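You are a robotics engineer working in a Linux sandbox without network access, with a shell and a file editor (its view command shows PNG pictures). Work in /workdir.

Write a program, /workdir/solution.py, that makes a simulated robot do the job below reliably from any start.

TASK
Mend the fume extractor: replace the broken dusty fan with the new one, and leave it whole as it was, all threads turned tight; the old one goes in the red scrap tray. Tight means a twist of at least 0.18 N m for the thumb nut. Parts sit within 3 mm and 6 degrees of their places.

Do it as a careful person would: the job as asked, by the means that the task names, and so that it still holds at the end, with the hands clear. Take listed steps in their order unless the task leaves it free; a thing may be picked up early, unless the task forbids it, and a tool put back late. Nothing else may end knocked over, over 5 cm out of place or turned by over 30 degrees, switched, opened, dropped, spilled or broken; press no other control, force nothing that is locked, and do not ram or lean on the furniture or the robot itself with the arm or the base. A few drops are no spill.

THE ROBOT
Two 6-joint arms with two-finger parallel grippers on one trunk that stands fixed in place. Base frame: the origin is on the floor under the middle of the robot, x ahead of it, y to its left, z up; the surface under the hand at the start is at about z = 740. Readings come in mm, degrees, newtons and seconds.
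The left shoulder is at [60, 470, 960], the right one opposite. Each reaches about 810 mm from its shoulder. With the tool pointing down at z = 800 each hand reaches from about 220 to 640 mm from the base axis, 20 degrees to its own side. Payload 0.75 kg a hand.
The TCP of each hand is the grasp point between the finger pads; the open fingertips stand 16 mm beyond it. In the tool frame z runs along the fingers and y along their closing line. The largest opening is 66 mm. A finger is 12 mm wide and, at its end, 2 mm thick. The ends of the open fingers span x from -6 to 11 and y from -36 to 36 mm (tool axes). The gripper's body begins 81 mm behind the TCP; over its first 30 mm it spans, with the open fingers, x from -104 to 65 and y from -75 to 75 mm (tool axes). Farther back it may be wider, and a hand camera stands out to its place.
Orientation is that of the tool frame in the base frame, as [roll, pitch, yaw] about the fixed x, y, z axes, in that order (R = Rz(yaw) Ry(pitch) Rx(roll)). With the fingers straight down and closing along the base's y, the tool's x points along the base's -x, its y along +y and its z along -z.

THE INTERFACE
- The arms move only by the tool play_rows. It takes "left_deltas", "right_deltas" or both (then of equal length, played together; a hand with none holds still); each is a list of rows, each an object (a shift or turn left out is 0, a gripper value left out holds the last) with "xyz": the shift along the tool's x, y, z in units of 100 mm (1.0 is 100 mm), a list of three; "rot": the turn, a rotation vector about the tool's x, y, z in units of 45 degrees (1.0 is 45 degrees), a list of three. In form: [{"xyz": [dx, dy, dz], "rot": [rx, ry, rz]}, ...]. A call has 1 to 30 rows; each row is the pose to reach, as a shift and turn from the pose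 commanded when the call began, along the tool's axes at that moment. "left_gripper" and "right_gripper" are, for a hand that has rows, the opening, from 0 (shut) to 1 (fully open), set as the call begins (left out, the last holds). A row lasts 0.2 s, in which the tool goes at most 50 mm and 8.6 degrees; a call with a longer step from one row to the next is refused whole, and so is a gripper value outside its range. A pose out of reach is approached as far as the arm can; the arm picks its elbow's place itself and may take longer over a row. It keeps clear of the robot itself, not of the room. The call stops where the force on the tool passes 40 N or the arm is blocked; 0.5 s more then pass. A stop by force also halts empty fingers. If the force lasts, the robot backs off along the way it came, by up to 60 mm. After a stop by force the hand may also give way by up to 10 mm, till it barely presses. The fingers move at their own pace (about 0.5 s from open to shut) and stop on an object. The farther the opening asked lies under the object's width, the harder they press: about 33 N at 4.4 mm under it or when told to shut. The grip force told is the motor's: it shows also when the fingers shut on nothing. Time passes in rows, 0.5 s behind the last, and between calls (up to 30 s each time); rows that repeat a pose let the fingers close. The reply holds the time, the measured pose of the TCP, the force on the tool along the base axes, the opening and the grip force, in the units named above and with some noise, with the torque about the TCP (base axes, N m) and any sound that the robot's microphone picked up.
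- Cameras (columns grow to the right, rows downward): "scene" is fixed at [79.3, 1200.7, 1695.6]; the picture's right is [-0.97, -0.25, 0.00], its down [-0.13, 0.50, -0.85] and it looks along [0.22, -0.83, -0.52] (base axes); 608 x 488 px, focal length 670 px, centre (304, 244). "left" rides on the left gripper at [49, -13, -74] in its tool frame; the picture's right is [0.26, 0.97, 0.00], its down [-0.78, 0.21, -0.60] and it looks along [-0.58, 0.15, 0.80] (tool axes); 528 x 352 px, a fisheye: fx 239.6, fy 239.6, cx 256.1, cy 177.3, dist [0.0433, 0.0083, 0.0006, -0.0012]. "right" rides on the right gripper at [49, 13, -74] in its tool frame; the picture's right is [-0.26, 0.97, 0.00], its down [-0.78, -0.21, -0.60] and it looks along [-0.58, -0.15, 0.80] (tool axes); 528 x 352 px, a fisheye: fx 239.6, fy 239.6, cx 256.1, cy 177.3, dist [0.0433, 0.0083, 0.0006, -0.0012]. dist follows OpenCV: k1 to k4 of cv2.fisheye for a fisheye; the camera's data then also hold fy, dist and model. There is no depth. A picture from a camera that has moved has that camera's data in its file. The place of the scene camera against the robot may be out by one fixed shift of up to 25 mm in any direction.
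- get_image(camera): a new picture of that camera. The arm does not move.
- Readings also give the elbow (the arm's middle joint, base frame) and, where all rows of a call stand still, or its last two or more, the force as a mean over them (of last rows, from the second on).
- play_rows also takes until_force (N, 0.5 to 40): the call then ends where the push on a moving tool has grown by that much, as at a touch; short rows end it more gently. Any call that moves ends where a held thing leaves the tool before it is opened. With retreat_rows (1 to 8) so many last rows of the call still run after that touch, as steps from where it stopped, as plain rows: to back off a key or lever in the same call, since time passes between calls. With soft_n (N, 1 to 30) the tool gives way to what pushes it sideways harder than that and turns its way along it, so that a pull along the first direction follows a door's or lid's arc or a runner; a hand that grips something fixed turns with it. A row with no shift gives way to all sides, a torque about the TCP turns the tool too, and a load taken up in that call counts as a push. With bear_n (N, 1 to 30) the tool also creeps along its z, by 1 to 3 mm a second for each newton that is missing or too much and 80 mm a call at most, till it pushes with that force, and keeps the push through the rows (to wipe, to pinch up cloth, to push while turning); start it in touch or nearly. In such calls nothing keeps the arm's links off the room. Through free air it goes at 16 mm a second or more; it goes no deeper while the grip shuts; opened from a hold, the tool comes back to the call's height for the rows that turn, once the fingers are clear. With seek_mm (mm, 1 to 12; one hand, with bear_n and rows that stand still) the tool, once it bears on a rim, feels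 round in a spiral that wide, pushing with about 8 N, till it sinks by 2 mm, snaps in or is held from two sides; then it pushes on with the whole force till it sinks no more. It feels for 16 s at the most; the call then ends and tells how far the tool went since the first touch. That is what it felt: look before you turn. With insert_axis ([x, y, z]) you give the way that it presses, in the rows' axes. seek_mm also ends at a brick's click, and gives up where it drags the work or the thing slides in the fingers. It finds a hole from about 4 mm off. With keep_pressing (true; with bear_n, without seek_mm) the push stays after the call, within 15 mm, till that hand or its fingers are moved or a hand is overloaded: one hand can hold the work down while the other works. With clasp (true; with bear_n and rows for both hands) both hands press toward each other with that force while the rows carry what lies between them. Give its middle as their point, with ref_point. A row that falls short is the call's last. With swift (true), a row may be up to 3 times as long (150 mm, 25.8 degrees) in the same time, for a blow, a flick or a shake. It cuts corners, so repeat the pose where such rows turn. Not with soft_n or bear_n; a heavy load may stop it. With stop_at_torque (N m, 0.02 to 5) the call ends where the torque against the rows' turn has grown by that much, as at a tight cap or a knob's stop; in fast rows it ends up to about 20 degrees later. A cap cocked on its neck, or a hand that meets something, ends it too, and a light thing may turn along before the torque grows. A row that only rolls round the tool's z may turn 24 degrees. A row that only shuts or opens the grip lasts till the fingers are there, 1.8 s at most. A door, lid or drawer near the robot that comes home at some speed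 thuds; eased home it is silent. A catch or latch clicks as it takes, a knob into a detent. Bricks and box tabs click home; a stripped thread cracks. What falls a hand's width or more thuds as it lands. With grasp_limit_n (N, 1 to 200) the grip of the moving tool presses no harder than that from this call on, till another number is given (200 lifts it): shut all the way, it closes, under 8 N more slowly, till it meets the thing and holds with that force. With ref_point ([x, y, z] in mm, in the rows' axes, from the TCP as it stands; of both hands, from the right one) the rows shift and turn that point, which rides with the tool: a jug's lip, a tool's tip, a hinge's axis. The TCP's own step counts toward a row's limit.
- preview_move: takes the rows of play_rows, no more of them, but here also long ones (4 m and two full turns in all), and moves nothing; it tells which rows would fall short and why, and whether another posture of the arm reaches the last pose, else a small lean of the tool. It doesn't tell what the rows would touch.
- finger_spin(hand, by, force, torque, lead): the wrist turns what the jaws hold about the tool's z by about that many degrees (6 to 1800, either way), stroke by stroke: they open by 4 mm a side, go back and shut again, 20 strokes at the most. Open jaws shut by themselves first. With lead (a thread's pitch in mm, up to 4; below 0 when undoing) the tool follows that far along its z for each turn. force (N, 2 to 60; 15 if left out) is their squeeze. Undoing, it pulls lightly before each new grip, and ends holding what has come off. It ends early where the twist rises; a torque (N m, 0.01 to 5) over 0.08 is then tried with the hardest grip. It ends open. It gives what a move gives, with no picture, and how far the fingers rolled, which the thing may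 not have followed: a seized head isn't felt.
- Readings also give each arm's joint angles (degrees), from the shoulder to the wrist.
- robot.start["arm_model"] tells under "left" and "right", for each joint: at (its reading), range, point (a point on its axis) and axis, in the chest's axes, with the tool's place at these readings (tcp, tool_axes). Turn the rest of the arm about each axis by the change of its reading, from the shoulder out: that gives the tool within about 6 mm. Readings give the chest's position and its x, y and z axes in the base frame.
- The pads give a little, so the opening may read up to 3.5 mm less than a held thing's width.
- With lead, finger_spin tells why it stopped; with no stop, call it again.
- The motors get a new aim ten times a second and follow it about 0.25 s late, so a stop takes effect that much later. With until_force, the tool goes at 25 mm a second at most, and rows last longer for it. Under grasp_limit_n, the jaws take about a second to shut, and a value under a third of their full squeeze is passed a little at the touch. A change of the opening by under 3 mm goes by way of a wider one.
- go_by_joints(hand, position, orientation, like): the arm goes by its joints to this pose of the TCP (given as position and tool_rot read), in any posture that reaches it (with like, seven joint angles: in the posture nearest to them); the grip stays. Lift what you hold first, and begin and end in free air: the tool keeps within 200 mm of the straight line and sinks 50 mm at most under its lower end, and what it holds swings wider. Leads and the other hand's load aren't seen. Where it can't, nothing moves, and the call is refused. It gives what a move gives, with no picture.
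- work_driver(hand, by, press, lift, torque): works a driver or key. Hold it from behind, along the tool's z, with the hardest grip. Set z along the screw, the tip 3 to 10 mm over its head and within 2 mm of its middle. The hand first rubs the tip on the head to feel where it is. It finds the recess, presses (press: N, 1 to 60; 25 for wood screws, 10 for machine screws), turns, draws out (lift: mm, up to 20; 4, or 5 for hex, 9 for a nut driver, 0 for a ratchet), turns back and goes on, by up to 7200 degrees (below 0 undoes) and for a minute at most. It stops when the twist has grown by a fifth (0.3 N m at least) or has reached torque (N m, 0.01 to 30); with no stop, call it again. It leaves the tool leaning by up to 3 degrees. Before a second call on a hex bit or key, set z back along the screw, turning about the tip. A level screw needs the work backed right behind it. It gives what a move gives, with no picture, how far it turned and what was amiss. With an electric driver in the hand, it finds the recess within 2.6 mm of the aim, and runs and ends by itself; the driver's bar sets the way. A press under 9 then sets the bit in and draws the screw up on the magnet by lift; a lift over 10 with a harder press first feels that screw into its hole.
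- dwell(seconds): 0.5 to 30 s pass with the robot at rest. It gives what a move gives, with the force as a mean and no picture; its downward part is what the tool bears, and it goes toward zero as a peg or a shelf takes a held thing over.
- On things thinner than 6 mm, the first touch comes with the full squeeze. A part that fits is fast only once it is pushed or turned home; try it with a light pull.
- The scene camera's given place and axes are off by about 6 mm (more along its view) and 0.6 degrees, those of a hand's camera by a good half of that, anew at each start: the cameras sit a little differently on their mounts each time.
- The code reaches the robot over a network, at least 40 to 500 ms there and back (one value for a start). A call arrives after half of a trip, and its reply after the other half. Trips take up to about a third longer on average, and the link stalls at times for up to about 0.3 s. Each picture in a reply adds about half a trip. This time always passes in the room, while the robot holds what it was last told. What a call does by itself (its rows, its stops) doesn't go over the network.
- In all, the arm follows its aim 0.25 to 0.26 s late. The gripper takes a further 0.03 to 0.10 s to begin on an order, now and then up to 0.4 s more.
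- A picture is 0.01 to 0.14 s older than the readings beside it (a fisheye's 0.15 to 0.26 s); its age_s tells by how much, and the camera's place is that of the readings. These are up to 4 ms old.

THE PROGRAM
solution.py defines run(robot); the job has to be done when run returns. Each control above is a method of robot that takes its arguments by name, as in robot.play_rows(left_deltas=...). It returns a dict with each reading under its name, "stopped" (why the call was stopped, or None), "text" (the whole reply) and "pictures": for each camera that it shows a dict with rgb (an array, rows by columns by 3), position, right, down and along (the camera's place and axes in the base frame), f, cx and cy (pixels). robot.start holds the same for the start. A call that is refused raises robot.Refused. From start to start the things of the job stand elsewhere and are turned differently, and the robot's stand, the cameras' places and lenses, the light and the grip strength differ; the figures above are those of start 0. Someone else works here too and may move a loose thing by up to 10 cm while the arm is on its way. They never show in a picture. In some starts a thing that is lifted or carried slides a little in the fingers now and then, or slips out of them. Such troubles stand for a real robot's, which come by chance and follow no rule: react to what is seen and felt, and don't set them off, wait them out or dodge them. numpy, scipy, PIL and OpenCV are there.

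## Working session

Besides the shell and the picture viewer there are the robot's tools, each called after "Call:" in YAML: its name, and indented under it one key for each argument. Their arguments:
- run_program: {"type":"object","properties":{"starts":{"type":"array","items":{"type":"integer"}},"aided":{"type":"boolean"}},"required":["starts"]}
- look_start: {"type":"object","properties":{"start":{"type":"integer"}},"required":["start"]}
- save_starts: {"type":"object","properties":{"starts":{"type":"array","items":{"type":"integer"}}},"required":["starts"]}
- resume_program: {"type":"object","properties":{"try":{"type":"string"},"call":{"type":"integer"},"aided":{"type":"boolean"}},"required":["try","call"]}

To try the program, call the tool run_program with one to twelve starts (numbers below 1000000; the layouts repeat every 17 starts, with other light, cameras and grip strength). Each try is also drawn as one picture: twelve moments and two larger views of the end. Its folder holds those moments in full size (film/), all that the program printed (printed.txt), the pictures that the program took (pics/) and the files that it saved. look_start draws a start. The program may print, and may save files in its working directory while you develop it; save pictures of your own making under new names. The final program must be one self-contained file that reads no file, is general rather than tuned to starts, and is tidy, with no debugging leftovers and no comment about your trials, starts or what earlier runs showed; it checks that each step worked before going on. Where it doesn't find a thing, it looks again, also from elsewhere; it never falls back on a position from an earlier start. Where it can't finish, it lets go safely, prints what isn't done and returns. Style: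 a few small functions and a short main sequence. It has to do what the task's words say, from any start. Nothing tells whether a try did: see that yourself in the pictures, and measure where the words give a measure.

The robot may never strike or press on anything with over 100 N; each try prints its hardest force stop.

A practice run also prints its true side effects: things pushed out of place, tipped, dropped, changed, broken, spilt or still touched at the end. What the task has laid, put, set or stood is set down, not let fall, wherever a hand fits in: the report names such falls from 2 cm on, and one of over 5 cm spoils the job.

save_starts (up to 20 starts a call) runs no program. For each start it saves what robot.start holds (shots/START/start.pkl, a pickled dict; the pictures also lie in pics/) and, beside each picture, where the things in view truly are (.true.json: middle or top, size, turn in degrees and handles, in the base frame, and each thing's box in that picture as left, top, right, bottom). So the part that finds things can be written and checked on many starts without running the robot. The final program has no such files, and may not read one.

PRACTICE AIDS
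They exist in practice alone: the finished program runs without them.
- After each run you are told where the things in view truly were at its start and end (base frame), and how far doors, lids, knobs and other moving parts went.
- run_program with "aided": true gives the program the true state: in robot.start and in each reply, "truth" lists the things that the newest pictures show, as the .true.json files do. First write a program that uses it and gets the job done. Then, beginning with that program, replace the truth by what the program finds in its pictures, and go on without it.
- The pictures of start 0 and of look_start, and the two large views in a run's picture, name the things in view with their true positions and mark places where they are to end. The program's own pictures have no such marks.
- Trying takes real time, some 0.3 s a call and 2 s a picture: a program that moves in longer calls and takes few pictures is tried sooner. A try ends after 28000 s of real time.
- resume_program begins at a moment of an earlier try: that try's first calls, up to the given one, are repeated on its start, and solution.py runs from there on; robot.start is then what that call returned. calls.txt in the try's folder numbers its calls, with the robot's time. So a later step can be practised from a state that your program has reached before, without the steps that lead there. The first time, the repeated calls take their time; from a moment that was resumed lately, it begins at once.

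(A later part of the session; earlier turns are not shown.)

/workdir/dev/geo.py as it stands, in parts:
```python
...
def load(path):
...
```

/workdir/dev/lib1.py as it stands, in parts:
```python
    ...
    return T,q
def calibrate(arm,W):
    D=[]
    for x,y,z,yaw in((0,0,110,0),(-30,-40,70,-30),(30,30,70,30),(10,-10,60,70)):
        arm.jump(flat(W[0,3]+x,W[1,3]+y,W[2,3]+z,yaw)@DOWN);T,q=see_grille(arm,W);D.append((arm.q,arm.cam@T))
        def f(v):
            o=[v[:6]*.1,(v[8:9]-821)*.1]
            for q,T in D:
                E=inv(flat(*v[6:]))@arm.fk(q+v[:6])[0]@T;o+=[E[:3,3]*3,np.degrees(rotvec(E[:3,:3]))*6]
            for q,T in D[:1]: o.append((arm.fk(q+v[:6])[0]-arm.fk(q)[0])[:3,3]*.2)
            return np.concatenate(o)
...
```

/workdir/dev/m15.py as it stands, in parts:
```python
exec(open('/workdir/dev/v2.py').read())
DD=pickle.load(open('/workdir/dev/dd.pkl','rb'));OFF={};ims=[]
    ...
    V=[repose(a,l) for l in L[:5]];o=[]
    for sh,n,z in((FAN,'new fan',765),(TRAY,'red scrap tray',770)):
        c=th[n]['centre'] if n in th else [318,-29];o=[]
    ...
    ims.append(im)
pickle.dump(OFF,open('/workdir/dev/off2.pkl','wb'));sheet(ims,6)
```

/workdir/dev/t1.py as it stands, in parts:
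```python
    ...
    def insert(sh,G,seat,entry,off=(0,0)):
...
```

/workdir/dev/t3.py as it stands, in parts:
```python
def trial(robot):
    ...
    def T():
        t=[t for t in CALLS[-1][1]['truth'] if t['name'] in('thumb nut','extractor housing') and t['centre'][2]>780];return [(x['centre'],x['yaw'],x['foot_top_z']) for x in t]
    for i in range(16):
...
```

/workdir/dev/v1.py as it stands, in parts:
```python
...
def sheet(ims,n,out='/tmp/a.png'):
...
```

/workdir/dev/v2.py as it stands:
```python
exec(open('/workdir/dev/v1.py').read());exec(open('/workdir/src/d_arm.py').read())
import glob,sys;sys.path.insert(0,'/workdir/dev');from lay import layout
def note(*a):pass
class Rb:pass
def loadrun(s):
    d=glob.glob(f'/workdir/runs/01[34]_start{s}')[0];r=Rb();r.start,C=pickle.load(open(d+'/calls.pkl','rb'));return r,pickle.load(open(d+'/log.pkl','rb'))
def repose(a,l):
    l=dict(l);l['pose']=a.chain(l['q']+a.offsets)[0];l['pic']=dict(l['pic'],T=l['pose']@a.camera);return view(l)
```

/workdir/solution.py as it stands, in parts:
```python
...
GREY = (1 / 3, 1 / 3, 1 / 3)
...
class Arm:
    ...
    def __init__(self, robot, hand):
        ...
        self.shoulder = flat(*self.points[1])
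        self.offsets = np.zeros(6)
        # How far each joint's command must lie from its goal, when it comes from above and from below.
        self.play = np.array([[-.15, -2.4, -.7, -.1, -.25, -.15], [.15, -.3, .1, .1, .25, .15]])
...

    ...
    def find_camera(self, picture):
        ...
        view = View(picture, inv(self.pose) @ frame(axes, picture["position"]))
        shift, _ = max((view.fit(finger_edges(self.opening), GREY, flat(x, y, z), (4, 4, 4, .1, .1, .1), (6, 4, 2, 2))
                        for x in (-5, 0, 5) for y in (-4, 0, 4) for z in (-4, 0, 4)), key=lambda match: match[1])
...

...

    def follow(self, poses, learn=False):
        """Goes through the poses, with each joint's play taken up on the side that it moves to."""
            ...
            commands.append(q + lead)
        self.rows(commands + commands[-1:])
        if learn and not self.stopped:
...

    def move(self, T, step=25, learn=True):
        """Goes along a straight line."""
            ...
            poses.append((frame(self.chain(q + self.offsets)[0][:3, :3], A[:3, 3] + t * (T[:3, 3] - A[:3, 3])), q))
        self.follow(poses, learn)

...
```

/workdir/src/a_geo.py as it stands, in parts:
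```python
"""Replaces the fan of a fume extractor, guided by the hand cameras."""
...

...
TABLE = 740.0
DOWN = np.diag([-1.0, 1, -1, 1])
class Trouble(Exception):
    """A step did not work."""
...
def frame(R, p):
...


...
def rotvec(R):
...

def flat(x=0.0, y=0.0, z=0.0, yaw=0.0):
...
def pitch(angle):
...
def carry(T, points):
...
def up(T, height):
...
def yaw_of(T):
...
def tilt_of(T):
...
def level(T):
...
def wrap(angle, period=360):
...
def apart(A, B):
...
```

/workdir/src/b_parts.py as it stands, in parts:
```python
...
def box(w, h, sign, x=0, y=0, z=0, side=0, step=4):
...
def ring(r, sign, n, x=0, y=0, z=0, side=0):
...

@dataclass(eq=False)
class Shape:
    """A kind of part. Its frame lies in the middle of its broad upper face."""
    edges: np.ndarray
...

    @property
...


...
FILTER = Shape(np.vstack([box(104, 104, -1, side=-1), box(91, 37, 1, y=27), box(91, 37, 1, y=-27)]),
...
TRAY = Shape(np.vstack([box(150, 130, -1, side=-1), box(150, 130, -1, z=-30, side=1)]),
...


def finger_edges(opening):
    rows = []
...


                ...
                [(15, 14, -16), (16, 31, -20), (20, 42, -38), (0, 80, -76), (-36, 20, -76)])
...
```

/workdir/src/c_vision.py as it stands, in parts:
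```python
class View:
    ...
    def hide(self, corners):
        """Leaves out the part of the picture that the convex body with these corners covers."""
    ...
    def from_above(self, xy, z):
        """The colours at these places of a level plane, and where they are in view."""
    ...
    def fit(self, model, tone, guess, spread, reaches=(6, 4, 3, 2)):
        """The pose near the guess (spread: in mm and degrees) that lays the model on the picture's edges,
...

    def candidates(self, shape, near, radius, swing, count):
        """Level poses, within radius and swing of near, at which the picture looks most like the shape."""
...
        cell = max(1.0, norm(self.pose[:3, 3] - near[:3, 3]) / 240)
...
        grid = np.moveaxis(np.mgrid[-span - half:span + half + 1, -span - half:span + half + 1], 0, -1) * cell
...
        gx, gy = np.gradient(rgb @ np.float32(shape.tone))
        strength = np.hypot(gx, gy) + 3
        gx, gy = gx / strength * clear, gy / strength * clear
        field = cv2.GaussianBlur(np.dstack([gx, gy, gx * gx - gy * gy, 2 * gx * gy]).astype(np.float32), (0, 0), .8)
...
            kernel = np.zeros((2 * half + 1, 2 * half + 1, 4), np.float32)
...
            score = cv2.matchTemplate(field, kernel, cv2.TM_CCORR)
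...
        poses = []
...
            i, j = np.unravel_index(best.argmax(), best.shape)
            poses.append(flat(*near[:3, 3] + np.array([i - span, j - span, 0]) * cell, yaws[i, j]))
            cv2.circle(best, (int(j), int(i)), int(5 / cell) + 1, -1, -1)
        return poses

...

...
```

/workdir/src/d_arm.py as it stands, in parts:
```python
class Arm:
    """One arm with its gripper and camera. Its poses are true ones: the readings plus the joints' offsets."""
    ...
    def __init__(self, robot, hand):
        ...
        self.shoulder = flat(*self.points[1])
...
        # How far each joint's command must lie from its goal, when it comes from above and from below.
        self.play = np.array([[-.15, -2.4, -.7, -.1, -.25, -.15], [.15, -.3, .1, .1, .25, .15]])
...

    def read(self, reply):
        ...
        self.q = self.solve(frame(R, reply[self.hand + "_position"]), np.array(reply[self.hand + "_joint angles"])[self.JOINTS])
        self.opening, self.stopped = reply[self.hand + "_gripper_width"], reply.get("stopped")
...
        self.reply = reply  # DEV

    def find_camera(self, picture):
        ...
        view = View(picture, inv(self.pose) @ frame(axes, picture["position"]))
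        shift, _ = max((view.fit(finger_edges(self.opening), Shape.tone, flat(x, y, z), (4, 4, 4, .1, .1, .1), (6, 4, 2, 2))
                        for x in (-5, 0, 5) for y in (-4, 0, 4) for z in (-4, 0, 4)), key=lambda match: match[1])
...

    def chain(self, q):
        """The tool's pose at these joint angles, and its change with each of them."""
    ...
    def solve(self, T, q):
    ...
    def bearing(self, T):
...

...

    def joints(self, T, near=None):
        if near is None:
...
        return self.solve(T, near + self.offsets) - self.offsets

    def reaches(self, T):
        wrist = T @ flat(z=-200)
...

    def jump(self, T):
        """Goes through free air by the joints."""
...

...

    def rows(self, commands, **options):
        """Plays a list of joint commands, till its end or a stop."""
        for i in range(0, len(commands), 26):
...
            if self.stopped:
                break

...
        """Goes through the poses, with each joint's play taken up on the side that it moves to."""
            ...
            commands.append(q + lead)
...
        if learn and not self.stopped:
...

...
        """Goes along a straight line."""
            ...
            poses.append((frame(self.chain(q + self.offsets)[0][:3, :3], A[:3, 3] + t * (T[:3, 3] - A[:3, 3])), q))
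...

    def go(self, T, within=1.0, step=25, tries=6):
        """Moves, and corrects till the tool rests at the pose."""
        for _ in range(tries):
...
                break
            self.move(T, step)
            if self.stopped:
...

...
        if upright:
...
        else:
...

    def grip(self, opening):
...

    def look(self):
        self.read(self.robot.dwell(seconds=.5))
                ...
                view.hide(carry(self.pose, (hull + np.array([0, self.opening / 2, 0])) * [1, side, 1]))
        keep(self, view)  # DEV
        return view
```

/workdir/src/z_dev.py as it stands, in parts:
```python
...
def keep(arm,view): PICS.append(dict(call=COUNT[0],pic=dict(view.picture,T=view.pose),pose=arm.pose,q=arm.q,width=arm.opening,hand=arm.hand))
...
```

View /tmp/a.png

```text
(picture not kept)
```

```bash
cd /workdir/src; python3 - <<'E'
import re
s=open('a_geo.py').read()
s=s.replace("from dataclasses import dataclass","from dataclasses import dataclass, replace")
open('a_geo.py','w').write(s)

s=open('b_parts.py').read()
a=s.index('@dataclass');b=s.index('def finger_edges')
s=s[:a]+'''@dataclass(eq=False)
class Shape:
    """A kind of part. Its frame lies in the middle of its broad upper face."""
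    edges: np.ndarray
    size: tuple                     # of that face
    depth: float                    # from that face down to the underside
    period: int                     # the turn after which it looks the same (0: round)
    handle: float = 0.0             # width of what the fingers take it by
    hold: float = 0.0               # height of the TCP over the face when it is held
    grip_step: int = 15             # the turn between two ways to take it
    tone: tuple = (.33, .33, .33)   # weights of red, green and blue that bring its edges out
    colour: tuple = (1, 1, 1)       # weights whose sum is above 0 near its middle

    @property
    def radius(self):
        return norm(self.size) / 2 if self.period else self.size[0] / 2


SLOTS = [box(4, 32, 1, x, y) for x in range(-45, 46, 9) for y in (-32, 32)]
CORNER_HOLES = [ring(2.2, 1, 6, x, y) for x in (-35, 35) for y in (-35, 35)]
GRILLE = Shape(np.vstack([box(142, 122, 0), *SLOTS]), (142, 122), 4, 180, handle=23, hold=20)
FILTER = Shape(np.vstack([box(104, 104, -1, side=-1), box(91, 37, 1, y=27), box(91, 37, 1, y=-27)]),
               (104, 104), 10.5, 180, handle=12, hold=18, grip_step=180)
FAN = Shape(np.vstack([box(80, 80, 0, step=3), ring(37.5, 1, 48), *CORNER_HOLES, ring(16.5, -1, 32, z=12),
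                       ring(13, 1, 32, z=12)]), (80, 80), 25, 90, handle=33, hold=18)
NEW_FAN = replace(FAN, colour=(-.68, 1, -.68))
NUT = Shape(np.vstack([ring(12.45, -1, 48, side=-1), ring(12.45, -1, 48, z=-10, side=1), ring(3.5, 1, 16)]),
            (26, 26), 15, 0, handle=24.5, hold=3, tone=(0, 1, -1.4), colour=(0, 1, -1.8))
TRAY = Shape(np.vstack([box(150, 130, -1, side=-1), box(150, 130, -1, z=-30, side=1)]),
             (150, 130), 30, 180, tone=(1, -1, 0), colour=(1, -1.9, 0))
# The extractor's frame is that of the grille in its place, also while it is open.
SHUT_HOUSING = replace(GRILLE, depth=81.5)
OPEN_HOUSING = replace(SHUT_HOUSING, tone=(-1, 0, 1), colour=(-1.4, 0, 1),
                       edges=np.vstack([box(142, 122, -1, z=-4.8), box(106, 106, 1, z=-4.8)]))
FILTER_SEAT, FAN_SEAT, STUDS = flat(z=-18.8), flat(z=-43), [flat(x, 0, 15.2) for x in (62, -62)]
STUD_HEIGHT, THREAD_TURNS, THREAD_PITCH = 17, 6, 1.0


'''+s[b:]
s=s.rstrip()+'''
# Points on the underside of the gripper's body, of its camera and of the fingers' backs, in the tool's frame.
HAND = np.array([(x, y, -81) for x in np.linspace(-104, 65, 5) for y in np.linspace(-75, 75, 5)]
                + [(x, y, -58) for x in (45, 85) for y in (-30, 30)]
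                + [(x, y * (26 + .45 * h), 16 - h) for x in (-10, 10) for y in (-1, 1) for h in (0, 30, 60)])

'''
open('b_parts.py','w').write(s)

s=open('c_vision.py').read()
a=s.index('    def candidates')
s=s[:a]+'''    def candidates(self, shape, near, radius, swing, count):
        """Level poses, within radius and swing of near, at which the picture looks most like the shape."""
        model = shape.edges[shape.edges[:, 2] == shape.edges[0, 2]]
        cell = max(1.0, norm(self.pose[:3, 3] - near[:3, 3]) / 240)
        half, span = int(shape.radius / cell) + 2, int(radius / cell)
        grid = np.moveaxis(np.mgrid[-span - half:span + half + 1, -span - half:span + half + 1], 0, -1) * cell
        rgb, clear = self.from_above(grid + near[:2, 3], near[2, 3] + model[0, 2])
        gx, gy = np.gradient(rgb @ np.float32(shape.tone))
        strength = np.hypot(gx, gy) + 3
        gx, gy = gx / strength * clear, gy / strength * clear
        field = cv2.GaussianBlur(np.dstack([gx, gy, gx * gx - gy * gy, 2 * gx * gy]).astype(np.float32), (0, 0), .8)
        best, yaws, swing = -1.0, 0.0, min(swing, shape.period / 2)
        for yaw in yaw_of(near) + np.arange(-swing, swing + 1, 3):
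            at = np.round(carry(flat(yaw=yaw), model[:, :3])[:, :2] / cell).astype(int) + half
            (nx, ny, _), sign = carry(flat(yaw=yaw), model[:, 3:6]).T, model[:, 9]
            kernel = np.zeros((2 * half + 1, 2 * half + 1, 4), np.float32)
            np.add.at(kernel, tuple(at.T), np.c_[sign * nx, sign * ny, np.c_[nx * nx - ny * ny, 2 * nx * ny] * (sign == 0)[:, None]])
            score = cv2.matchTemplate(field, kernel, cv2.TM_CCORR)
            best, yaws = np.maximum(best, score), np.where(score > best, yaw, yaws)
        coloured = np.uint8((rgb @ np.float32(shape.colour) > 5) & clear)
        best *= cv2.dilate(coloured, np.ones((half + 2, half + 2)))[half:-half, half:-half]
        poses = []
        while len(poses) < count and best.max() > 0:
            i, j = np.unravel_index(best.argmax(), best.shape)
            poses.append(flat(*near[:3, 3] + np.array([i - span, j - span, 0]) * cell, yaws[i, j]))
            cv2.circle(best, (int(j), int(i)), int(5 / cell) + 1, -1, -1)
        return poses

    def matches(self, shape, near, radius, swing=180, spread=(8, 8, 3, 2, 2, 5)):
        """Poses of the shape around near, each with its quality, the best first."""
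        fits = [self.fit(shape.edges, shape.tone, T, spread, (4, 3, 2, 2)) for T in self.candidates(shape, near, radius, swing, 5)]
        return sorted(fits, key=lambda match: -match[1])

    def room(self, grid, z):
        """For each place of the grid (4 mm apart): how far around it the table is seen to be bare."""
        rgb, clear = self.from_above(grid, z)
        shade = np.log(rgb + 10)
        contrast = cv2.morphologyEx(shade, cv2.MORPH_GRADIENT, np.ones((3, 3)))
        bare = clear & (contrast[..., 1] < .2) & (contrast.max(2) < .5)
        bare &= abs(shade[..., 1] - np.median(shade[bare, 1])) < .55
        specks = cv2.morphologyEx(np.uint8(~bare), cv2.MORPH_OPEN, np.ones((2, 2)))
        return 4 * cv2.distanceTransform(np.pad(1 - specks, 1), cv2.DIST_L2, 5)[1:-1, 1:-1]

'''
open('c_vision.py','w').write(s)

s=open('d_arm.py').read()
s=s.replace("finger_edges(self.opening), GREY,","finger_edges(self.opening), Shape.tone,")
s=s.replace("""        self.offsets = np.zeros(6)
""","""        self.offsets, self.load = np.zeros(6), None
""")
s=s.replace("""        self.opening, self.stopped = reply[self.hand + "_gripper_width"], reply.get("stopped")
""","""        self.opening, self.stopped = reply[self.hand + "_gripper_width"], reply.get("stopped")
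        self.twist = -R[:, 2] @ reply[self.hand + "_wrist_torque"]
""")
a=s.index("    def joints(");b=s.index("    def jump(")
s=s[:a]+'''    def roll_for(self, T):
        return wrap(self.bearing(T @ flat(z=-200)) - yaw_of(T @ DOWN))

    def joints(self, T, near=None):
        if near is None:
            near = np.array([self.bearing(T @ flat(z=-200)), 25, 80, 0, 70, self.roll_for(T)])
        return self.solve(T, near + self.offsets) - self.offsets

    def reaches(self, T):
        wrist = T @ flat(z=-200)
        return (norm(wrist[:3, 3] - self.shoulder[:3, 3]) < 597 and apart(wrist, self.shoulder) > 130
                and abs(self.roll_for(T)) < 162)

'''+s[b:]
a=s.index("    def rows(");b=s.index("    def follow(")
s=s[:a]+'''    def play_rows(self, rows, command, opening=None, **options):
        """Plays rows that end at this joint command. Raises Trouble if the load is lost."""
        if opening is not None:
            options[self.hand + "_gripper"] = min(1, opening / 66)
        self.read(self.robot.play_rows(**{self.hand + "_deltas": rows}, **options))
        self.command = self.q.copy() if self.stopped else command
        if self.load and self.opening < self.load.shape.handle - 6:
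            thing, self.load = self.load, None
            thing.pose = self.pose @ inv(thing.grasp)
            raise Trouble(f"the {thing.name} slipped out of the fingers")

    def rows(self, commands, **options):
        """Plays a list of joint commands, till its end or a stop."""
        for i in range(0, len(commands), 26):
            back, part = inv(self.chain(self.command)[0]), commands[i:i + 26]
            steps = [back @ self.chain(q)[0] for q in part]
            self.play_rows([{"xyz": (S[:3, 3] / 100).tolist(), "rot": (rotvec(S[:3, :3]) * 4 / np.pi).tolist()}
                            for S in steps], part[-1], **options)
            if self.stopped:
                break

'''+s[b:]
s=s.replace("def follow(self, poses, learn=False):","def follow(self, poses, learn=False, **options):").replace("self.rows(commands + commands[-1:])","self.rows(commands + commands[-1:], **options)")
s=s.replace("def move(self, T, step=25, learn=True):","def move(self, T, step=25, learn=True, **options):").replace("self.follow(poses, learn)","self.follow(poses, learn, **options)")
a=s.index("    def go(");b=s.index("    def look(")
s=s[:a]+'''    def go(self, T, within=1.0, step=25, tries=6):
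        """Moves, and corrects till the tool rests at the pose."""
        for _ in range(tries):
            askew = np.degrees(norm(rotvec((self.pose @ inv(T))[:3, :3])))
            if max(apart(self.pose, T), abs(self.pose - T)[2, 3] / 2, askew) < within:
                break
            self.move(T, step)
            if self.stopped:
                raise Trouble(f"the {self.hand} hand was stopped: {self.stopped}")
        if _ > 3: note("  go", _, within, self.pose[:3, 3] - T[:3, 3], askew)  # DEV

    def spin(self, angle, rate=23, **options):
        """Turns clockwise, as seen from above, about the upright line through the finger pads."""
        upright = tilt_of(self.pose) < 4
        count = int(abs(angle) / (rate if upright else min(rate, 6))) + 1
        angles = angle * np.arange(1, count + 1) / count
        if upright:
            self.play_rows([{"rot": [0, 0, a / 45]} for a in angles], self.command + [0, 0, 0, 0, 0, angle], **options)
        else:
            pivot = flat(*carry(self.pose, [0, 0, 10]))
            self.follow([(pivot @ flat(yaw=-a) @ inv(pivot) @ self.pose, None) for a in angles], **options)

    def grip(self, opening):
        self.load = None
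        self.rows([self.command] * 3, opening=opening)

'''+s[b:]
s=s.replace("""        keep(self, view)  # DEV
""","""        keep(self, view)  # DEV
""")
open('d_arm.py','w').write(s)
E
cat > e_job.py <<'E'

@dataclass(eq=False)
class Thing:
    name: str
    shape: Shape
    pose: np.ndarray = None     # where it was last seen
    grasp: np.ndarray = None    # the tool's pose in its frame, while it is held


class Bench:
    """The arms and what is known of the things on the table."""

    def __init__(self, robot):
        self.right, self.left, self.table = Arm(robot, "right"), Arm(robot, "left"), TABLE
        self.housing, self.tray = Thing("extractor", SHUT_HOUSING), Thing("scrap tray", TRAY)
        self.grille, self.filter = Thing("grille", GRILLE), Thing("filter", FILTER)
        self.old_fan, self.new_fan = Thing("old fan", FAN), Thing("new fan", NEW_FAN)
        self.nuts = [Thing("thumb nut", NUT) for _ in STUDS]
        self.things = [self.housing, self.tray, self.grille, self.filter, self.old_fan, self.new_fan, *self.nuts]


# Getting about

def mirrored(arm, x, y, z):
    return flat(x, y if arm.hand == "right" else -y, z) @ DOWN


def safe_pose(bench, T, thing=None):
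    """The tool's pose, raised till the fingers and what they hold pass over the extractor."""
    lowest = T[2, 3] - (thing.shape.hold + thing.shape.depth if thing else 18)
    return up(T, max(0, bench.table + SHUT_HOUSING.depth + STUD_HEIGHT + 10 - lowest))


def travel(bench, arm, T, within=3):
    """Goes up, across and down to the pose."""
    if apart(arm.pose, T) > 25 or abs(arm.roll_for(T) - arm.q[5]) > 30:
        for stop in (safe_pose(bench, arm.pose, arm.load), safe_pose(bench, T, arm.load)):
            arm.go(stop, 5, 10 if apart(stop, arm.pose) < 5 else 30)
    arm.go(T, within, 12)


def viewpoint(arm, place, height, swing=0):
    """An upright pose over the place, or as near to that as the arm gets."""
    T = flat(*place[:3, 3] + [0, 0, height], arm.bearing(place))
    poses = (T @ flat(-back, yaw=swing) @ DOWN for back in range(10, 500, 10))
    return next((pose for pose in poses if arm.reaches(pose)), mirrored(arm, *LOOKOUTS[0]))


def stow(bench, arm):
    arm.go(safe_pose(bench, arm.pose), 5, 10)
    arm.jump(mirrored(arm, 280, -450, 1050))


# Seeing

LOOKOUTS = [(300, -240, 1050), (370, -80, 1050), (440, -260, 1050), (440, -470, 1050), (270, -500, 1050), (240, -30, 1050)]


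def best_match(bench, view, thing, near, radius, swing=180, **options):
    """The thing's likeliest pose in the view, leaving out its known twin, and the match's quality."""
    twins = [t.pose for t in bench.things if t is not thing and t.pose is not None and t.shape.size == thing.shape.size
             and t.shape.depth == thing.shape.depth]
    for pose, quality in view.matches(thing.shape, near, radius, swing, **options):
        if all(norm((pose - twin)[:3, 3]) > 20 for twin in twins):
            return (level(pose) if tilt_of(pose) < 4 else pose), quality
    return near, 0.0


def sight(bench, arm, thing, radius=15):
    """Looks for the thing near its last place, from where the hand is. Tells whether it was there."""
    view = arm.look()
    if arm.load:
        w, h = np.array(arm.load.shape.size) / 2
        view.hide(carry(arm.pose @ inv(arm.load.grasp), [(x, y, z) for x in (-w, w) for y in (-h, h) for z in (0, -arm.load.shape.depth)]))
    pose, quality = best_match(bench, view, thing, thing.pose, radius, radius * .8)
    note("sight", thing.name, pose, quality)  # DEV
    if quality > .45:
        thing.pose = pose
    return quality > .45


def search(bench, arm, thing):
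    """Looks for the thing around its last place and then over the whole table, and checks each find from close by."""
    last = thing.pose
    heights = [bench.table + thing.shape.depth]
    lookouts = [mirrored(arm, *place) for place in LOOKOUTS]
    if last is not None:
        lookouts.insert(0, viewpoint(arm, flat(*last[:2, 3], bench.table), 240))
        if thing.shape.handle and bench.housing.pose is not None and apart(last, bench.housing.pose) < 200:
            heights += [last[2, 3], bench.housing.pose[2, 3] + thing.shape.depth]
    for lookout in lookouts:
        travel(bench, arm, lookout, 6)
        view, yaw = arm.look(), 0 if last is None else yaw_of(last)
        middle = (lookout @ flat(-70))[:2, 3]
        thing.pose, quality = max((best_match(bench, view, thing, flat(*middle, z, yaw), 330, spread=(15, 15, 10, 5, 5, 5))
                                   for z in heights), key=lambda match: match[1])
        note("search", thing.name, thing.pose, quality)  # DEV
        if quality > .42 and confirm(bench, arm, thing):
            return
        thing.pose = last
    raise Trouble(f"the {thing.name} was not found")


def confirm(bench, arm, thing):
    travel(bench, arm, safe_pose(bench, viewpoint(arm, thing.pose, 110)), 6)
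    thing.pose, quality = best_match(bench, arm.look(), thing, thing.pose, 60, 20, spread=(15, 15, 10, 5, 5, 5))
    note("confirm", thing.name, thing.pose, quality)  # DEV
    return quality > .5


def locate(bench, arm, thing, height=60):
    """Measures the thing's pose from just above it, after a search if it isn't where it was."""
    for _ in range(3):
        if thing.pose is not None:
            travel(bench, arm, safe_pose(bench, viewpoint(arm, thing.pose, height)))
            if sight(bench, arm, thing):
                return
        search(bench, arm, thing)
    raise Trouble(f"the {thing.name} was not seen clearly")


def calibrate(bench, arm, thing):
    """Finds the joints' offsets from several views of one level thing."""
    height, seen = thing.pose[2, 3], []

    def misfit(x):
        errors = [inv(flat(*x[6:])) @ arm.chain(q + x[:6])[0] @ in_tool for q, in_tool in seen]
        drift = (arm.chain(seen[0][0] + x[:6])[0] - arm.chain(seen[0][0])[0])[:3, 3]
        return np.r_[.1 * x[:6], .3 * (x[8] - height), .2 * drift,
                     np.ravel([np.r_[2 * E[:3, 3], 5 * np.degrees(rotvec(E[:3, :3]))] for E in errors])]

    for back, aside, rise, swing in ((20, 0, 130, 0), (50, -35, 85, -35), (0, 35, 85, 35), (10, 0, 65, 80), (0, 0, 65, -80)):
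        place = flat(*thing.pose[:2, 3], height, arm.bearing(thing.pose)) @ flat(-back, aside)
        travel(bench, arm, safe_pose(bench, viewpoint(arm, place, rise, swing)), 6)
        pose, quality = best_match(bench, arm.look(), thing, level(thing.pose), 50, 15, spread=(15, 15, 15, 5, 5, 5), raw=True)
        if quality > .5:
            seen.append((arm.q, inv(arm.pose) @ pose))
            result = least_squares(misfit, np.r_[arm.offsets, pose[:3, 3], yaw_of(pose)], loss="soft_l1", f_scale=2, max_nfev=15)
            arm.offsets, thing.pose = result.x[:6], flat(*result.x[6:])
            note("calibrate", quality, result.x, result.cost)  # DEV
    if len(seen) < 4 or abs(result.fun[10:]).max() > 8:
        raise Trouble(f"the {thing.name} did not stay in view")


def free_places(bench, arm, thing, lookout):
    """Places seen from the lookout where the thing can be set down with room for the hand."""
    travel(bench, arm, mirrored(arm, *lookout), 6)
    grid = np.moveaxis(np.mgrid[-100:330:4, -400:400:4], 0, -1) + arm.pose[:2, 3]
    free = arm.look().room(grid, bench.table) > max(thing.shape.radius + 8, 60)
    for other in bench.things:
        if other is not thing and other.pose is not None and other.shape.handle and other.pose[2, 3] < bench.table + 40:
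            free &= norm(grid - other.pose[:2, 3], axis=2) > thing.shape.radius + other.shape.radius + 25
    return [flat(*xy, bench.table + thing.shape.depth) for xy in grid[::2, ::2][free[::2, ::2]]]


def parking_place(bench, thing):
    arm = bench.right
    for lookout in LOOKOUTS[4], LOOKOUTS[0], LOOKOUTS[3], LOOKOUTS[2], LOOKOUTS[5]:
        places = [P for P in free_places(bench, arm, thing, lookout)
                  if 230 < apart(P, arm.shoulder) < 540 and apart(P, bench.housing.pose) > 200]
        if places:
            return min(places, key=lambda P: apart(P, bench.housing.pose))
    raise Trouble(f"there is no room for the {thing.name}")


# Handling

def hold_pose(shape, yaw, lean):
    return flat(0, 0, shape.hold - 10, yaw) @ pitch(-lean) @ flat(z=10) @ DOWN


def hits_housing(bench, T, part):
    """Whether the hand would meet the extractor at this pose, when it holds a part that is outside of it."""
    x, y, z = carry(inv(bench.housing.pose) @ T, HAND).T
    return apart(part, bench.housing.pose) > 75 and bool(np.any((abs(x) < 78) & (abs(y) < 68) & (z < STUD_HEIGHT + 4)))


def plan(bench, arm, thing, goals):
    """The least leaning grasp that serves to take the thing and to put it at one of the goals, and that goal."""
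    def cost(place, grasp):
        T = place @ grasp
        fine = arm.reaches(T) and arm.reaches(safe_pose(bench, T, thing)) and not hits_housing(bench, T, place)
        return arm.roll_for(T) ** 2 if fine else np.inf

    for lean in (0, 8, 16, 24, 32):
        grasps = [hold_pose(thing.shape, yaw, side) for yaw in range(0, 360, thing.shape.grip_step) for side in {lean, -lean}]
        options = [(start + cost(goal, G), G, goal) for G in grasps if (start := cost(thing.pose, G)) < np.inf for goal in goals]
        total, grasp, goal = min(options, key=lambda option: option[0], default=(np.inf, None, None))
        if total < np.inf:
            note("plan", thing.name, lean, "roll", arm.roll_for(thing.pose @ grasp), arm.roll_for(goal @ grasp), goal)  # DEV
            return grasp, goal
    raise Trouble(f"the {thing.name} is out of reach")


def close_on(arm, thing):
    """Shuts the fingers while letting the arm's weight down, and checks that the thing is between them."""
    arm.move(up(arm.pose, -1), .6, False, opening=0)
    if abs(arm.opening - thing.shape.handle) > 3.5:
        arm.grip(thing.shape.handle + 16)
        raise Trouble(f"the fingers missed the {thing.name}")
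    arm.load, thing.grasp = thing, inv(thing.pose) @ arm.pose


def take(bench, arm, thing, goals):
    """Picks the thing up. Returns the goal that it was grasped for."""
    arm.grip(thing.shape.handle + 16)
    for _ in range(4):
        expected, (grasp, goal) = thing.pose, plan(bench, arm, thing, goals)
        travel(bench, arm, up(thing.pose @ grasp, 35))
        if not sight(bench, arm, thing):
            search(bench, arm, thing)
        elif apart(thing.pose, expected) < 12:
            arm.go(thing.pose @ grasp, 1, 8, 4)
            close_on(arm, thing)
            arm.move(safe_pose(bench, up(arm.pose, 10), thing), 6)
            return goal
    raise Trouble(f"the {thing.name} did not stay in view")


def feel_load(arm):
    """Measures how the held thing sits in the fingers now."""
    thing, view, best = arm.load, arm.look(), (None, 0)
    for angle, shift in [(0, 0)] + [(a, s) for s in (0, 4, 8) for a in (0, -8, 8, -18, 18)][1:]:
        guess = arm.pose @ flat(z=10 + shift) @ pitch(angle) @ flat(z=-10) @ inv(thing.grasp)
        best = max(best, view.fit(thing.shape.edges, thing.shape.tone, guess, (4, 4, 2, 6, 6, 6)), key=lambda match: match[1])
        if best[1] > .55:
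            break
    if best[1] > .35:
        thing.grasp = inv(best[0]) @ arm.pose
    thing.pose = arm.pose @ inv(thing.grasp)
    note("  held", inv(DOWN) @ inv(thing.grasp), best[1])  # DEV


def lower(bench, arm, seat, entry, slack):
    """Lowers the load onto its seat, which it meets from entry mm above on. It may rest up to slack mm high."""
    thing = arm.load
    for attempt in range(8):
        aim = seat @ flat(yaw=137 * attempt) @ flat(min(2, .5 * attempt)) @ flat(yaw=-137 * attempt)
        travel(bench, arm, up(aim, entry + 12) @ thing.grasp)
        feel_load(arm)
        arm.go(up(aim, entry + 4) @ thing.grasp, slack / 3, 8)
        for height in np.linspace(entry, -3, int(entry / 8) + 2)[1:]:
            arm.move(up(aim, height) @ thing.grasp, 3, False)
            if arm.stopped or (inv(seat) @ arm.pose @ inv(thing.grasp))[2, 3] > max(height, 0) + 4:
                break
        feel_load(arm)
        note("lowered", thing.name, inv(seat) @ thing.pose)  # DEV
        if (inv(seat) @ thing.pose)[2, 3] < slack and tilt_of(thing.pose) < 2 * slack:
            return
        arm.move(up(arm.pose, entry + 12 - (inv(seat) @ thing.pose)[2, 3]), 5)
    raise Trouble(f"the {thing.name} did not go into its place")


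def let_go(arm):
    arm.grip(arm.load.shape.handle + 16)
    arm.move(up(arm.pose, 35), 8)


def recheck(bench, arm, base):
    """On the way with a load, looks past it to see that the base it is meant for has not been moved."""
    known, heading = base.pose, np.degrees(np.arctan2(*(base.pose - arm.pose)[1::-1, 3]))
    if apart(arm.pose, base.pose) < 100:
        heading = arm.bearing(base.pose)
    for radius, rise in ((15, 0), (120, 0), (120, 60)):
        spot = flat(*known[:2, 3], safe_pose(bench, up(arm.pose, -300), arm.load)[2, 3] + rise, heading) @ flat(-arm.load.shape.radius - 90)
        poses = [spot @ flat(yaw=side) @ DOWN for side in (90, -90)]
        travel(bench, arm, min(poses, key=lambda T: abs(arm.roll_for(T))), 6)
        if sight(bench, arm, base, radius):
            if apart(base.pose, known) < 3 and abs(yaw_of(base.pose @ inv(known))) < 2:
                base.pose = known
            return
    raise Trouble(f"the {base.name} is not where it was")


def set_aside(bench, arm):
    """Puts the load down on the table, at its last resting place there or on a free one."""
    thing = arm.load
    place = thing.rest @ flat(yaw=0)
    lower(bench, arm, place, 4, 6)
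    let_go(arm)


def persist(bench, arm, step, *arguments, tries=4):
    """Runs a step, and after trouble puts down what is held and runs it anew."""
    for attempt in range(tries):
        try:
            return step(bench, arm, *arguments)
        except Trouble as trouble:
            note("TROUBLE", trouble)  # DEV
            if arm.load or attempt == tries - 1:
                raise
            arm.go(safe_pose(bench, arm.pose), 5, 10)


def park(bench, arm, thing, place):
    goal = take(bench, arm, thing, [place @ flat(yaw=yaw) for yaw in range(0, 360, 30)])
    lower(bench, arm, goal, 4, 6)
    let_go(arm)
    if not sight(bench, arm, thing):
        raise Trouble(f"the {thing.name} is not where it was put")


def put_in(bench, arm, thing, base, seat, entry, slack, turns=(0,)):
    """Moves the thing to its seat in the base, and checks it there."""
    before = base.pose
    goal = inv(before) @ take(bench, arm, thing, [base.pose @ seat @ flat(yaw=yaw) for yaw in turns])
    recheck(bench, arm, base)
    lower(bench, arm, base.pose @ goal, entry, slack)
    let_go(arm)
    seen = sight(bench, arm, thing)
    error = inv(base.pose @ goal) @ thing.pose
    note("placed", thing.name, error)  # DEV
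    if not seen or norm(error[:3, 3]) > 2 * slack or tilt_of(error) > 4:
        raise Trouble(f"the {thing.name} does not sit in its place")


# The thumb nuts

def strokes(bench, arm, nut):
    """The lean and the half sweep with which the arm can turn the nut where it is."""
    for lean, sweep in (0, 160), (25, 60), (30, 50), (35, 40):
        poses = [flat(*nut.pose[:3, 3], arm.bearing(nut.pose) + yaw) @ hold_pose(NUT, 0, lean) for yaw in (-sweep, 0, sweep)]
        if all(arm.reaches(up(T, 6)) for T in poses) and arm.reaches(up(poses[1], 20)):
            return lean, sweep
    raise Trouble("a thumb nut is out of reach")


def regrip(bench, arm, nut, lean, swing):
    """Opens the fingers, turns them to this far from the arm's own heading and takes the nut again."""
    arm.grip(NUT.handle + 16)
    arm.spin(swing - arm.roll_for(arm.pose))
    height = nut.pose[2, 3]
    if not sight(bench, arm, nut, 8):
        raise Trouble("a thumb nut is not where it was")
    nut.pose = flat(*nut.pose[:2, 3], height, yaw_of(arm.pose @ DOWN))
    arm.go(up(nut.pose, 1) @ hold_pose(NUT, 0, lean), 1.2, 8, 3)
    close_on(arm, nut)


def reach_nut(bench, arm, nut, stud, height):
    """Brings the open fingers round a nut that sits on its stud."""
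    locate(bench, arm, bench.housing)
    place = (bench.housing.pose @ stud)[:3, 3]
    nut.pose = flat(*place + [0, 0, height], arm.bearing(flat(*place)))
    lean, sweep = strokes(bench, arm, nut)
    arm.grip(NUT.handle + 16)
    travel(bench, arm, up(nut.pose, 25) @ hold_pose(NUT, 0, lean), 2)
    arm.go(up(nut.pose, 1) @ hold_pose(NUT, 0, lean), 2, 8)
    return lean, sweep


def unscrew(bench, arm, nut, stud, place):
    lean, sweep = reach_nut(bench, arm, nut, stud, 0)
    seated, turned = nut.pose[2, 3], 0
    while turned < 360 * (THREAD_TURNS + .6):
        regrip(bench, arm, nut, lean, sweep)
        angle = min(2 * sweep, max(60, 360 * (THREAD_TURNS + .6) - turned))
        arm.spin(-angle)
        turned += angle
        nut.pose[2, 3] = seated + THREAD_PITCH * min(turned / 360, THREAD_TURNS)
    regrip(bench, arm, nut, lean, 0)
    arm.move(up(arm.pose, 22), 3)
    goal = flat(*place[:3, 3], arm.bearing(place))
    lower(bench, arm, goal, 4, 6)
    let_go(arm)
    sight(bench, arm, nut)


def firm_up(bench, arm, nut, lean):
    """Turns the nut on in small steps. Returns the greatest twist that it stood, less the wrist's own friction."""
    arm.grip(NUT.handle + 16)
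    arm.spin(8, 4)
    friction, twists = max(arm.twist, 0), []
    regrip(bench, arm, nut, lean, -20)
    while len(twists) < 7 and max(twists, default=0) < .36:
        arm.spin(4, 2)
        twists.append(arm.twist - friction)
    note("firm", friction, np.array(twists))  # DEV
    return max(twists)


def screw_on(bench, arm, nut, stud):
    place = bench.housing.pose @ stud
    free = THREAD_TURNS * THREAD_PITCH
    goal = take(bench, arm, nut, [flat(*place[:3, 3] + [0, 0, free], arm.bearing(place) + yaw) for yaw in (-30, 0, 30)])
    travel(bench, arm, up(goal, 25) @ nut.grasp)
    sight(bench, arm, bench.housing)
    place = bench.housing.pose @ stud
    seat = flat(*place[:3, 3] + [0, 0, free], yaw_of(goal))
    lower(bench, arm, seat, 10.5, 2.5)
    nut.pose, turned = flat(*nut.pose[:2, 3], seat[2, 3]), 0
    lean, sweep = strokes(bench, arm, nut)
    arm.grip(NUT.handle + 16)
    arm.go(flat(*nut.pose[:3, 3], arm.bearing(nut.pose)) @ hold_pose(NUT, 0, lean), 2, 8)
    while turned < 360 * (THREAD_TURNS + 4):
        regrip(bench, arm, nut, lean, -sweep)
        start = arm.roll_for(arm.pose)
        arm.spin(2 * sweep, 23 if turned + 2 * sweep < 360 * (THREAD_TURNS - .5) else 12, stop_at_torque=.25)
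        turned += arm.roll_for(arm.pose) - start
        note("stroke", turned, arm.twist, arm.stopped, arm.command - arm.q)  # DEV
        nut.pose[2, 3] = place[2, 3] + max(0, free - THREAD_PITCH * turned / 360)
        if arm.stopped and firm_up(bench, arm, nut, lean) > .25:
            let_go(arm)
            sight(bench, arm, nut)
            note("tight", inv(place) @ nut.pose)  # DEV
            return
    raise Trouble("a thumb nut does not come tight")


# The job

def survey(bench, arm):
    stow(bench, bench.left)
    arm.jump(mirrored(arm, *LOOKOUTS[0]))
    search(bench, arm, bench.housing)
    bench.housing.pose[2, 3] = TABLE + SHUT_HOUSING.depth
    calibrate(bench, arm, bench.housing)
    bench.table = bench.housing.pose[2, 3] - SHUT_HOUSING.depth
    search(bench, arm, bench.new_fan)
    search(bench, arm, bench.tray)


def scrap_old_fan(bench, arm):
    fan, tray, left = bench.old_fan, bench.tray, bench.left

    def stretch(arm, *places):
        return max(apart(P, arm.shoulder) for P in places)

    if min(stretch(a, fan.pose, tray.pose) for a in (arm, left)) > 640:
        places = free_places(bench, arm, fan, LOOKOUTS[5])
        persist(bench, arm, park, fan, min(places, key=lambda P: max(stretch(arm, P), stretch(left, P))))
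    if stretch(arm, fan.pose, tray.pose) > max(640, stretch(left, fan.pose, tray.pose)):
        stow(bench, arm)
        arm = left
        calibrate(bench, arm, fan)
    locate(bench, arm, tray, 130)
    persist(bench, arm, put_in, fan, tray, flat(z=-1), 4, 6, (0, 90, 180, 270))
    if arm is left:
        stow(bench, left)


def run(robot):
    bench = Bench(robot)
    arm, housing = bench.right, bench.housing
    survey(bench, arm)
    for nut, stud in zip(bench.nuts, STUDS):
        unscrew(bench, arm, nut, stud, parking_place(bench, nut))
    place = parking_place(bench, bench.grille)
    bench.grille.pose = housing.pose
    persist(bench, arm, park, bench.grille, place)
    housing.shape = OPEN_HOUSING
    place = parking_place(bench, bench.filter)
    locate(bench, arm, housing)
    bench.filter.pose = housing.pose @ FILTER_SEAT
    persist(bench, arm, park, bench.filter, place)
    bench.old_fan.pose = housing.pose @ FAN_SEAT
    scrap_old_fan(bench, arm)
    for thing, seat, entry, turns in ((bench.new_fan, FAN_SEAT, 28, (0, 90, 180, 270)), (bench.filter, FILTER_SEAT, 24.5, (0,)), (bench.grille, flat(), 21, (0,))):
        locate(bench, arm, housing)
        persist(bench, arm, put_in, thing, housing, seat, entry, 2.1, turns)
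    housing.shape = SHUT_HOUSING
    for nut, stud in zip(bench.nuts, STUDS):
        screw_on(bench, arm, nut, stud)
    stow(bench, arm)
E
sed -i 's/def best_match(bench, view, thing, near, radius, swing=180, \*\*options):/def best_match(bench, view, thing, near, radius, swing=180, raw=False, **options):/; s/if tilt_of(pose) < 4 else pose/if tilt_of(pose) < 4 and not raw else pose/' e_job.py
cat > ../dev/m16.py <<'E'
exec(open('/workdir/dev/v2.py').read())
OFF=pickle.load(open('/workdir/dev/off2.pkl','rb'));ims=[]
for s in range(17,34,2):
    r,L=loadrun(s);a=Arm(r,'right');a.offsets=OFF[s]
    for l in (L[1],L[4],L[3]):
        v=repose(a,l);grid=np.moveaxis(np.mgrid[-100:330:4,-400:400:4],0,-1)+l['pose'][:2,3]
        rm=v.room(grid,740);im=v.from_above(grid,740)[0];im[rm==0]*=.35;im[rm>60]=im[rm>60]*.6+[0,0,100];im[rm>102]=[0,255,0]
        ims.append(cv2.resize(np.ascontiguousarray(im.transpose(1,0,2)[::-1]).astype(np.uint8),None,fx=1.7,fy=1.7))
sheet(ims,9)
E
python3 ../dev/m16.py
```

```text
(no output)
```

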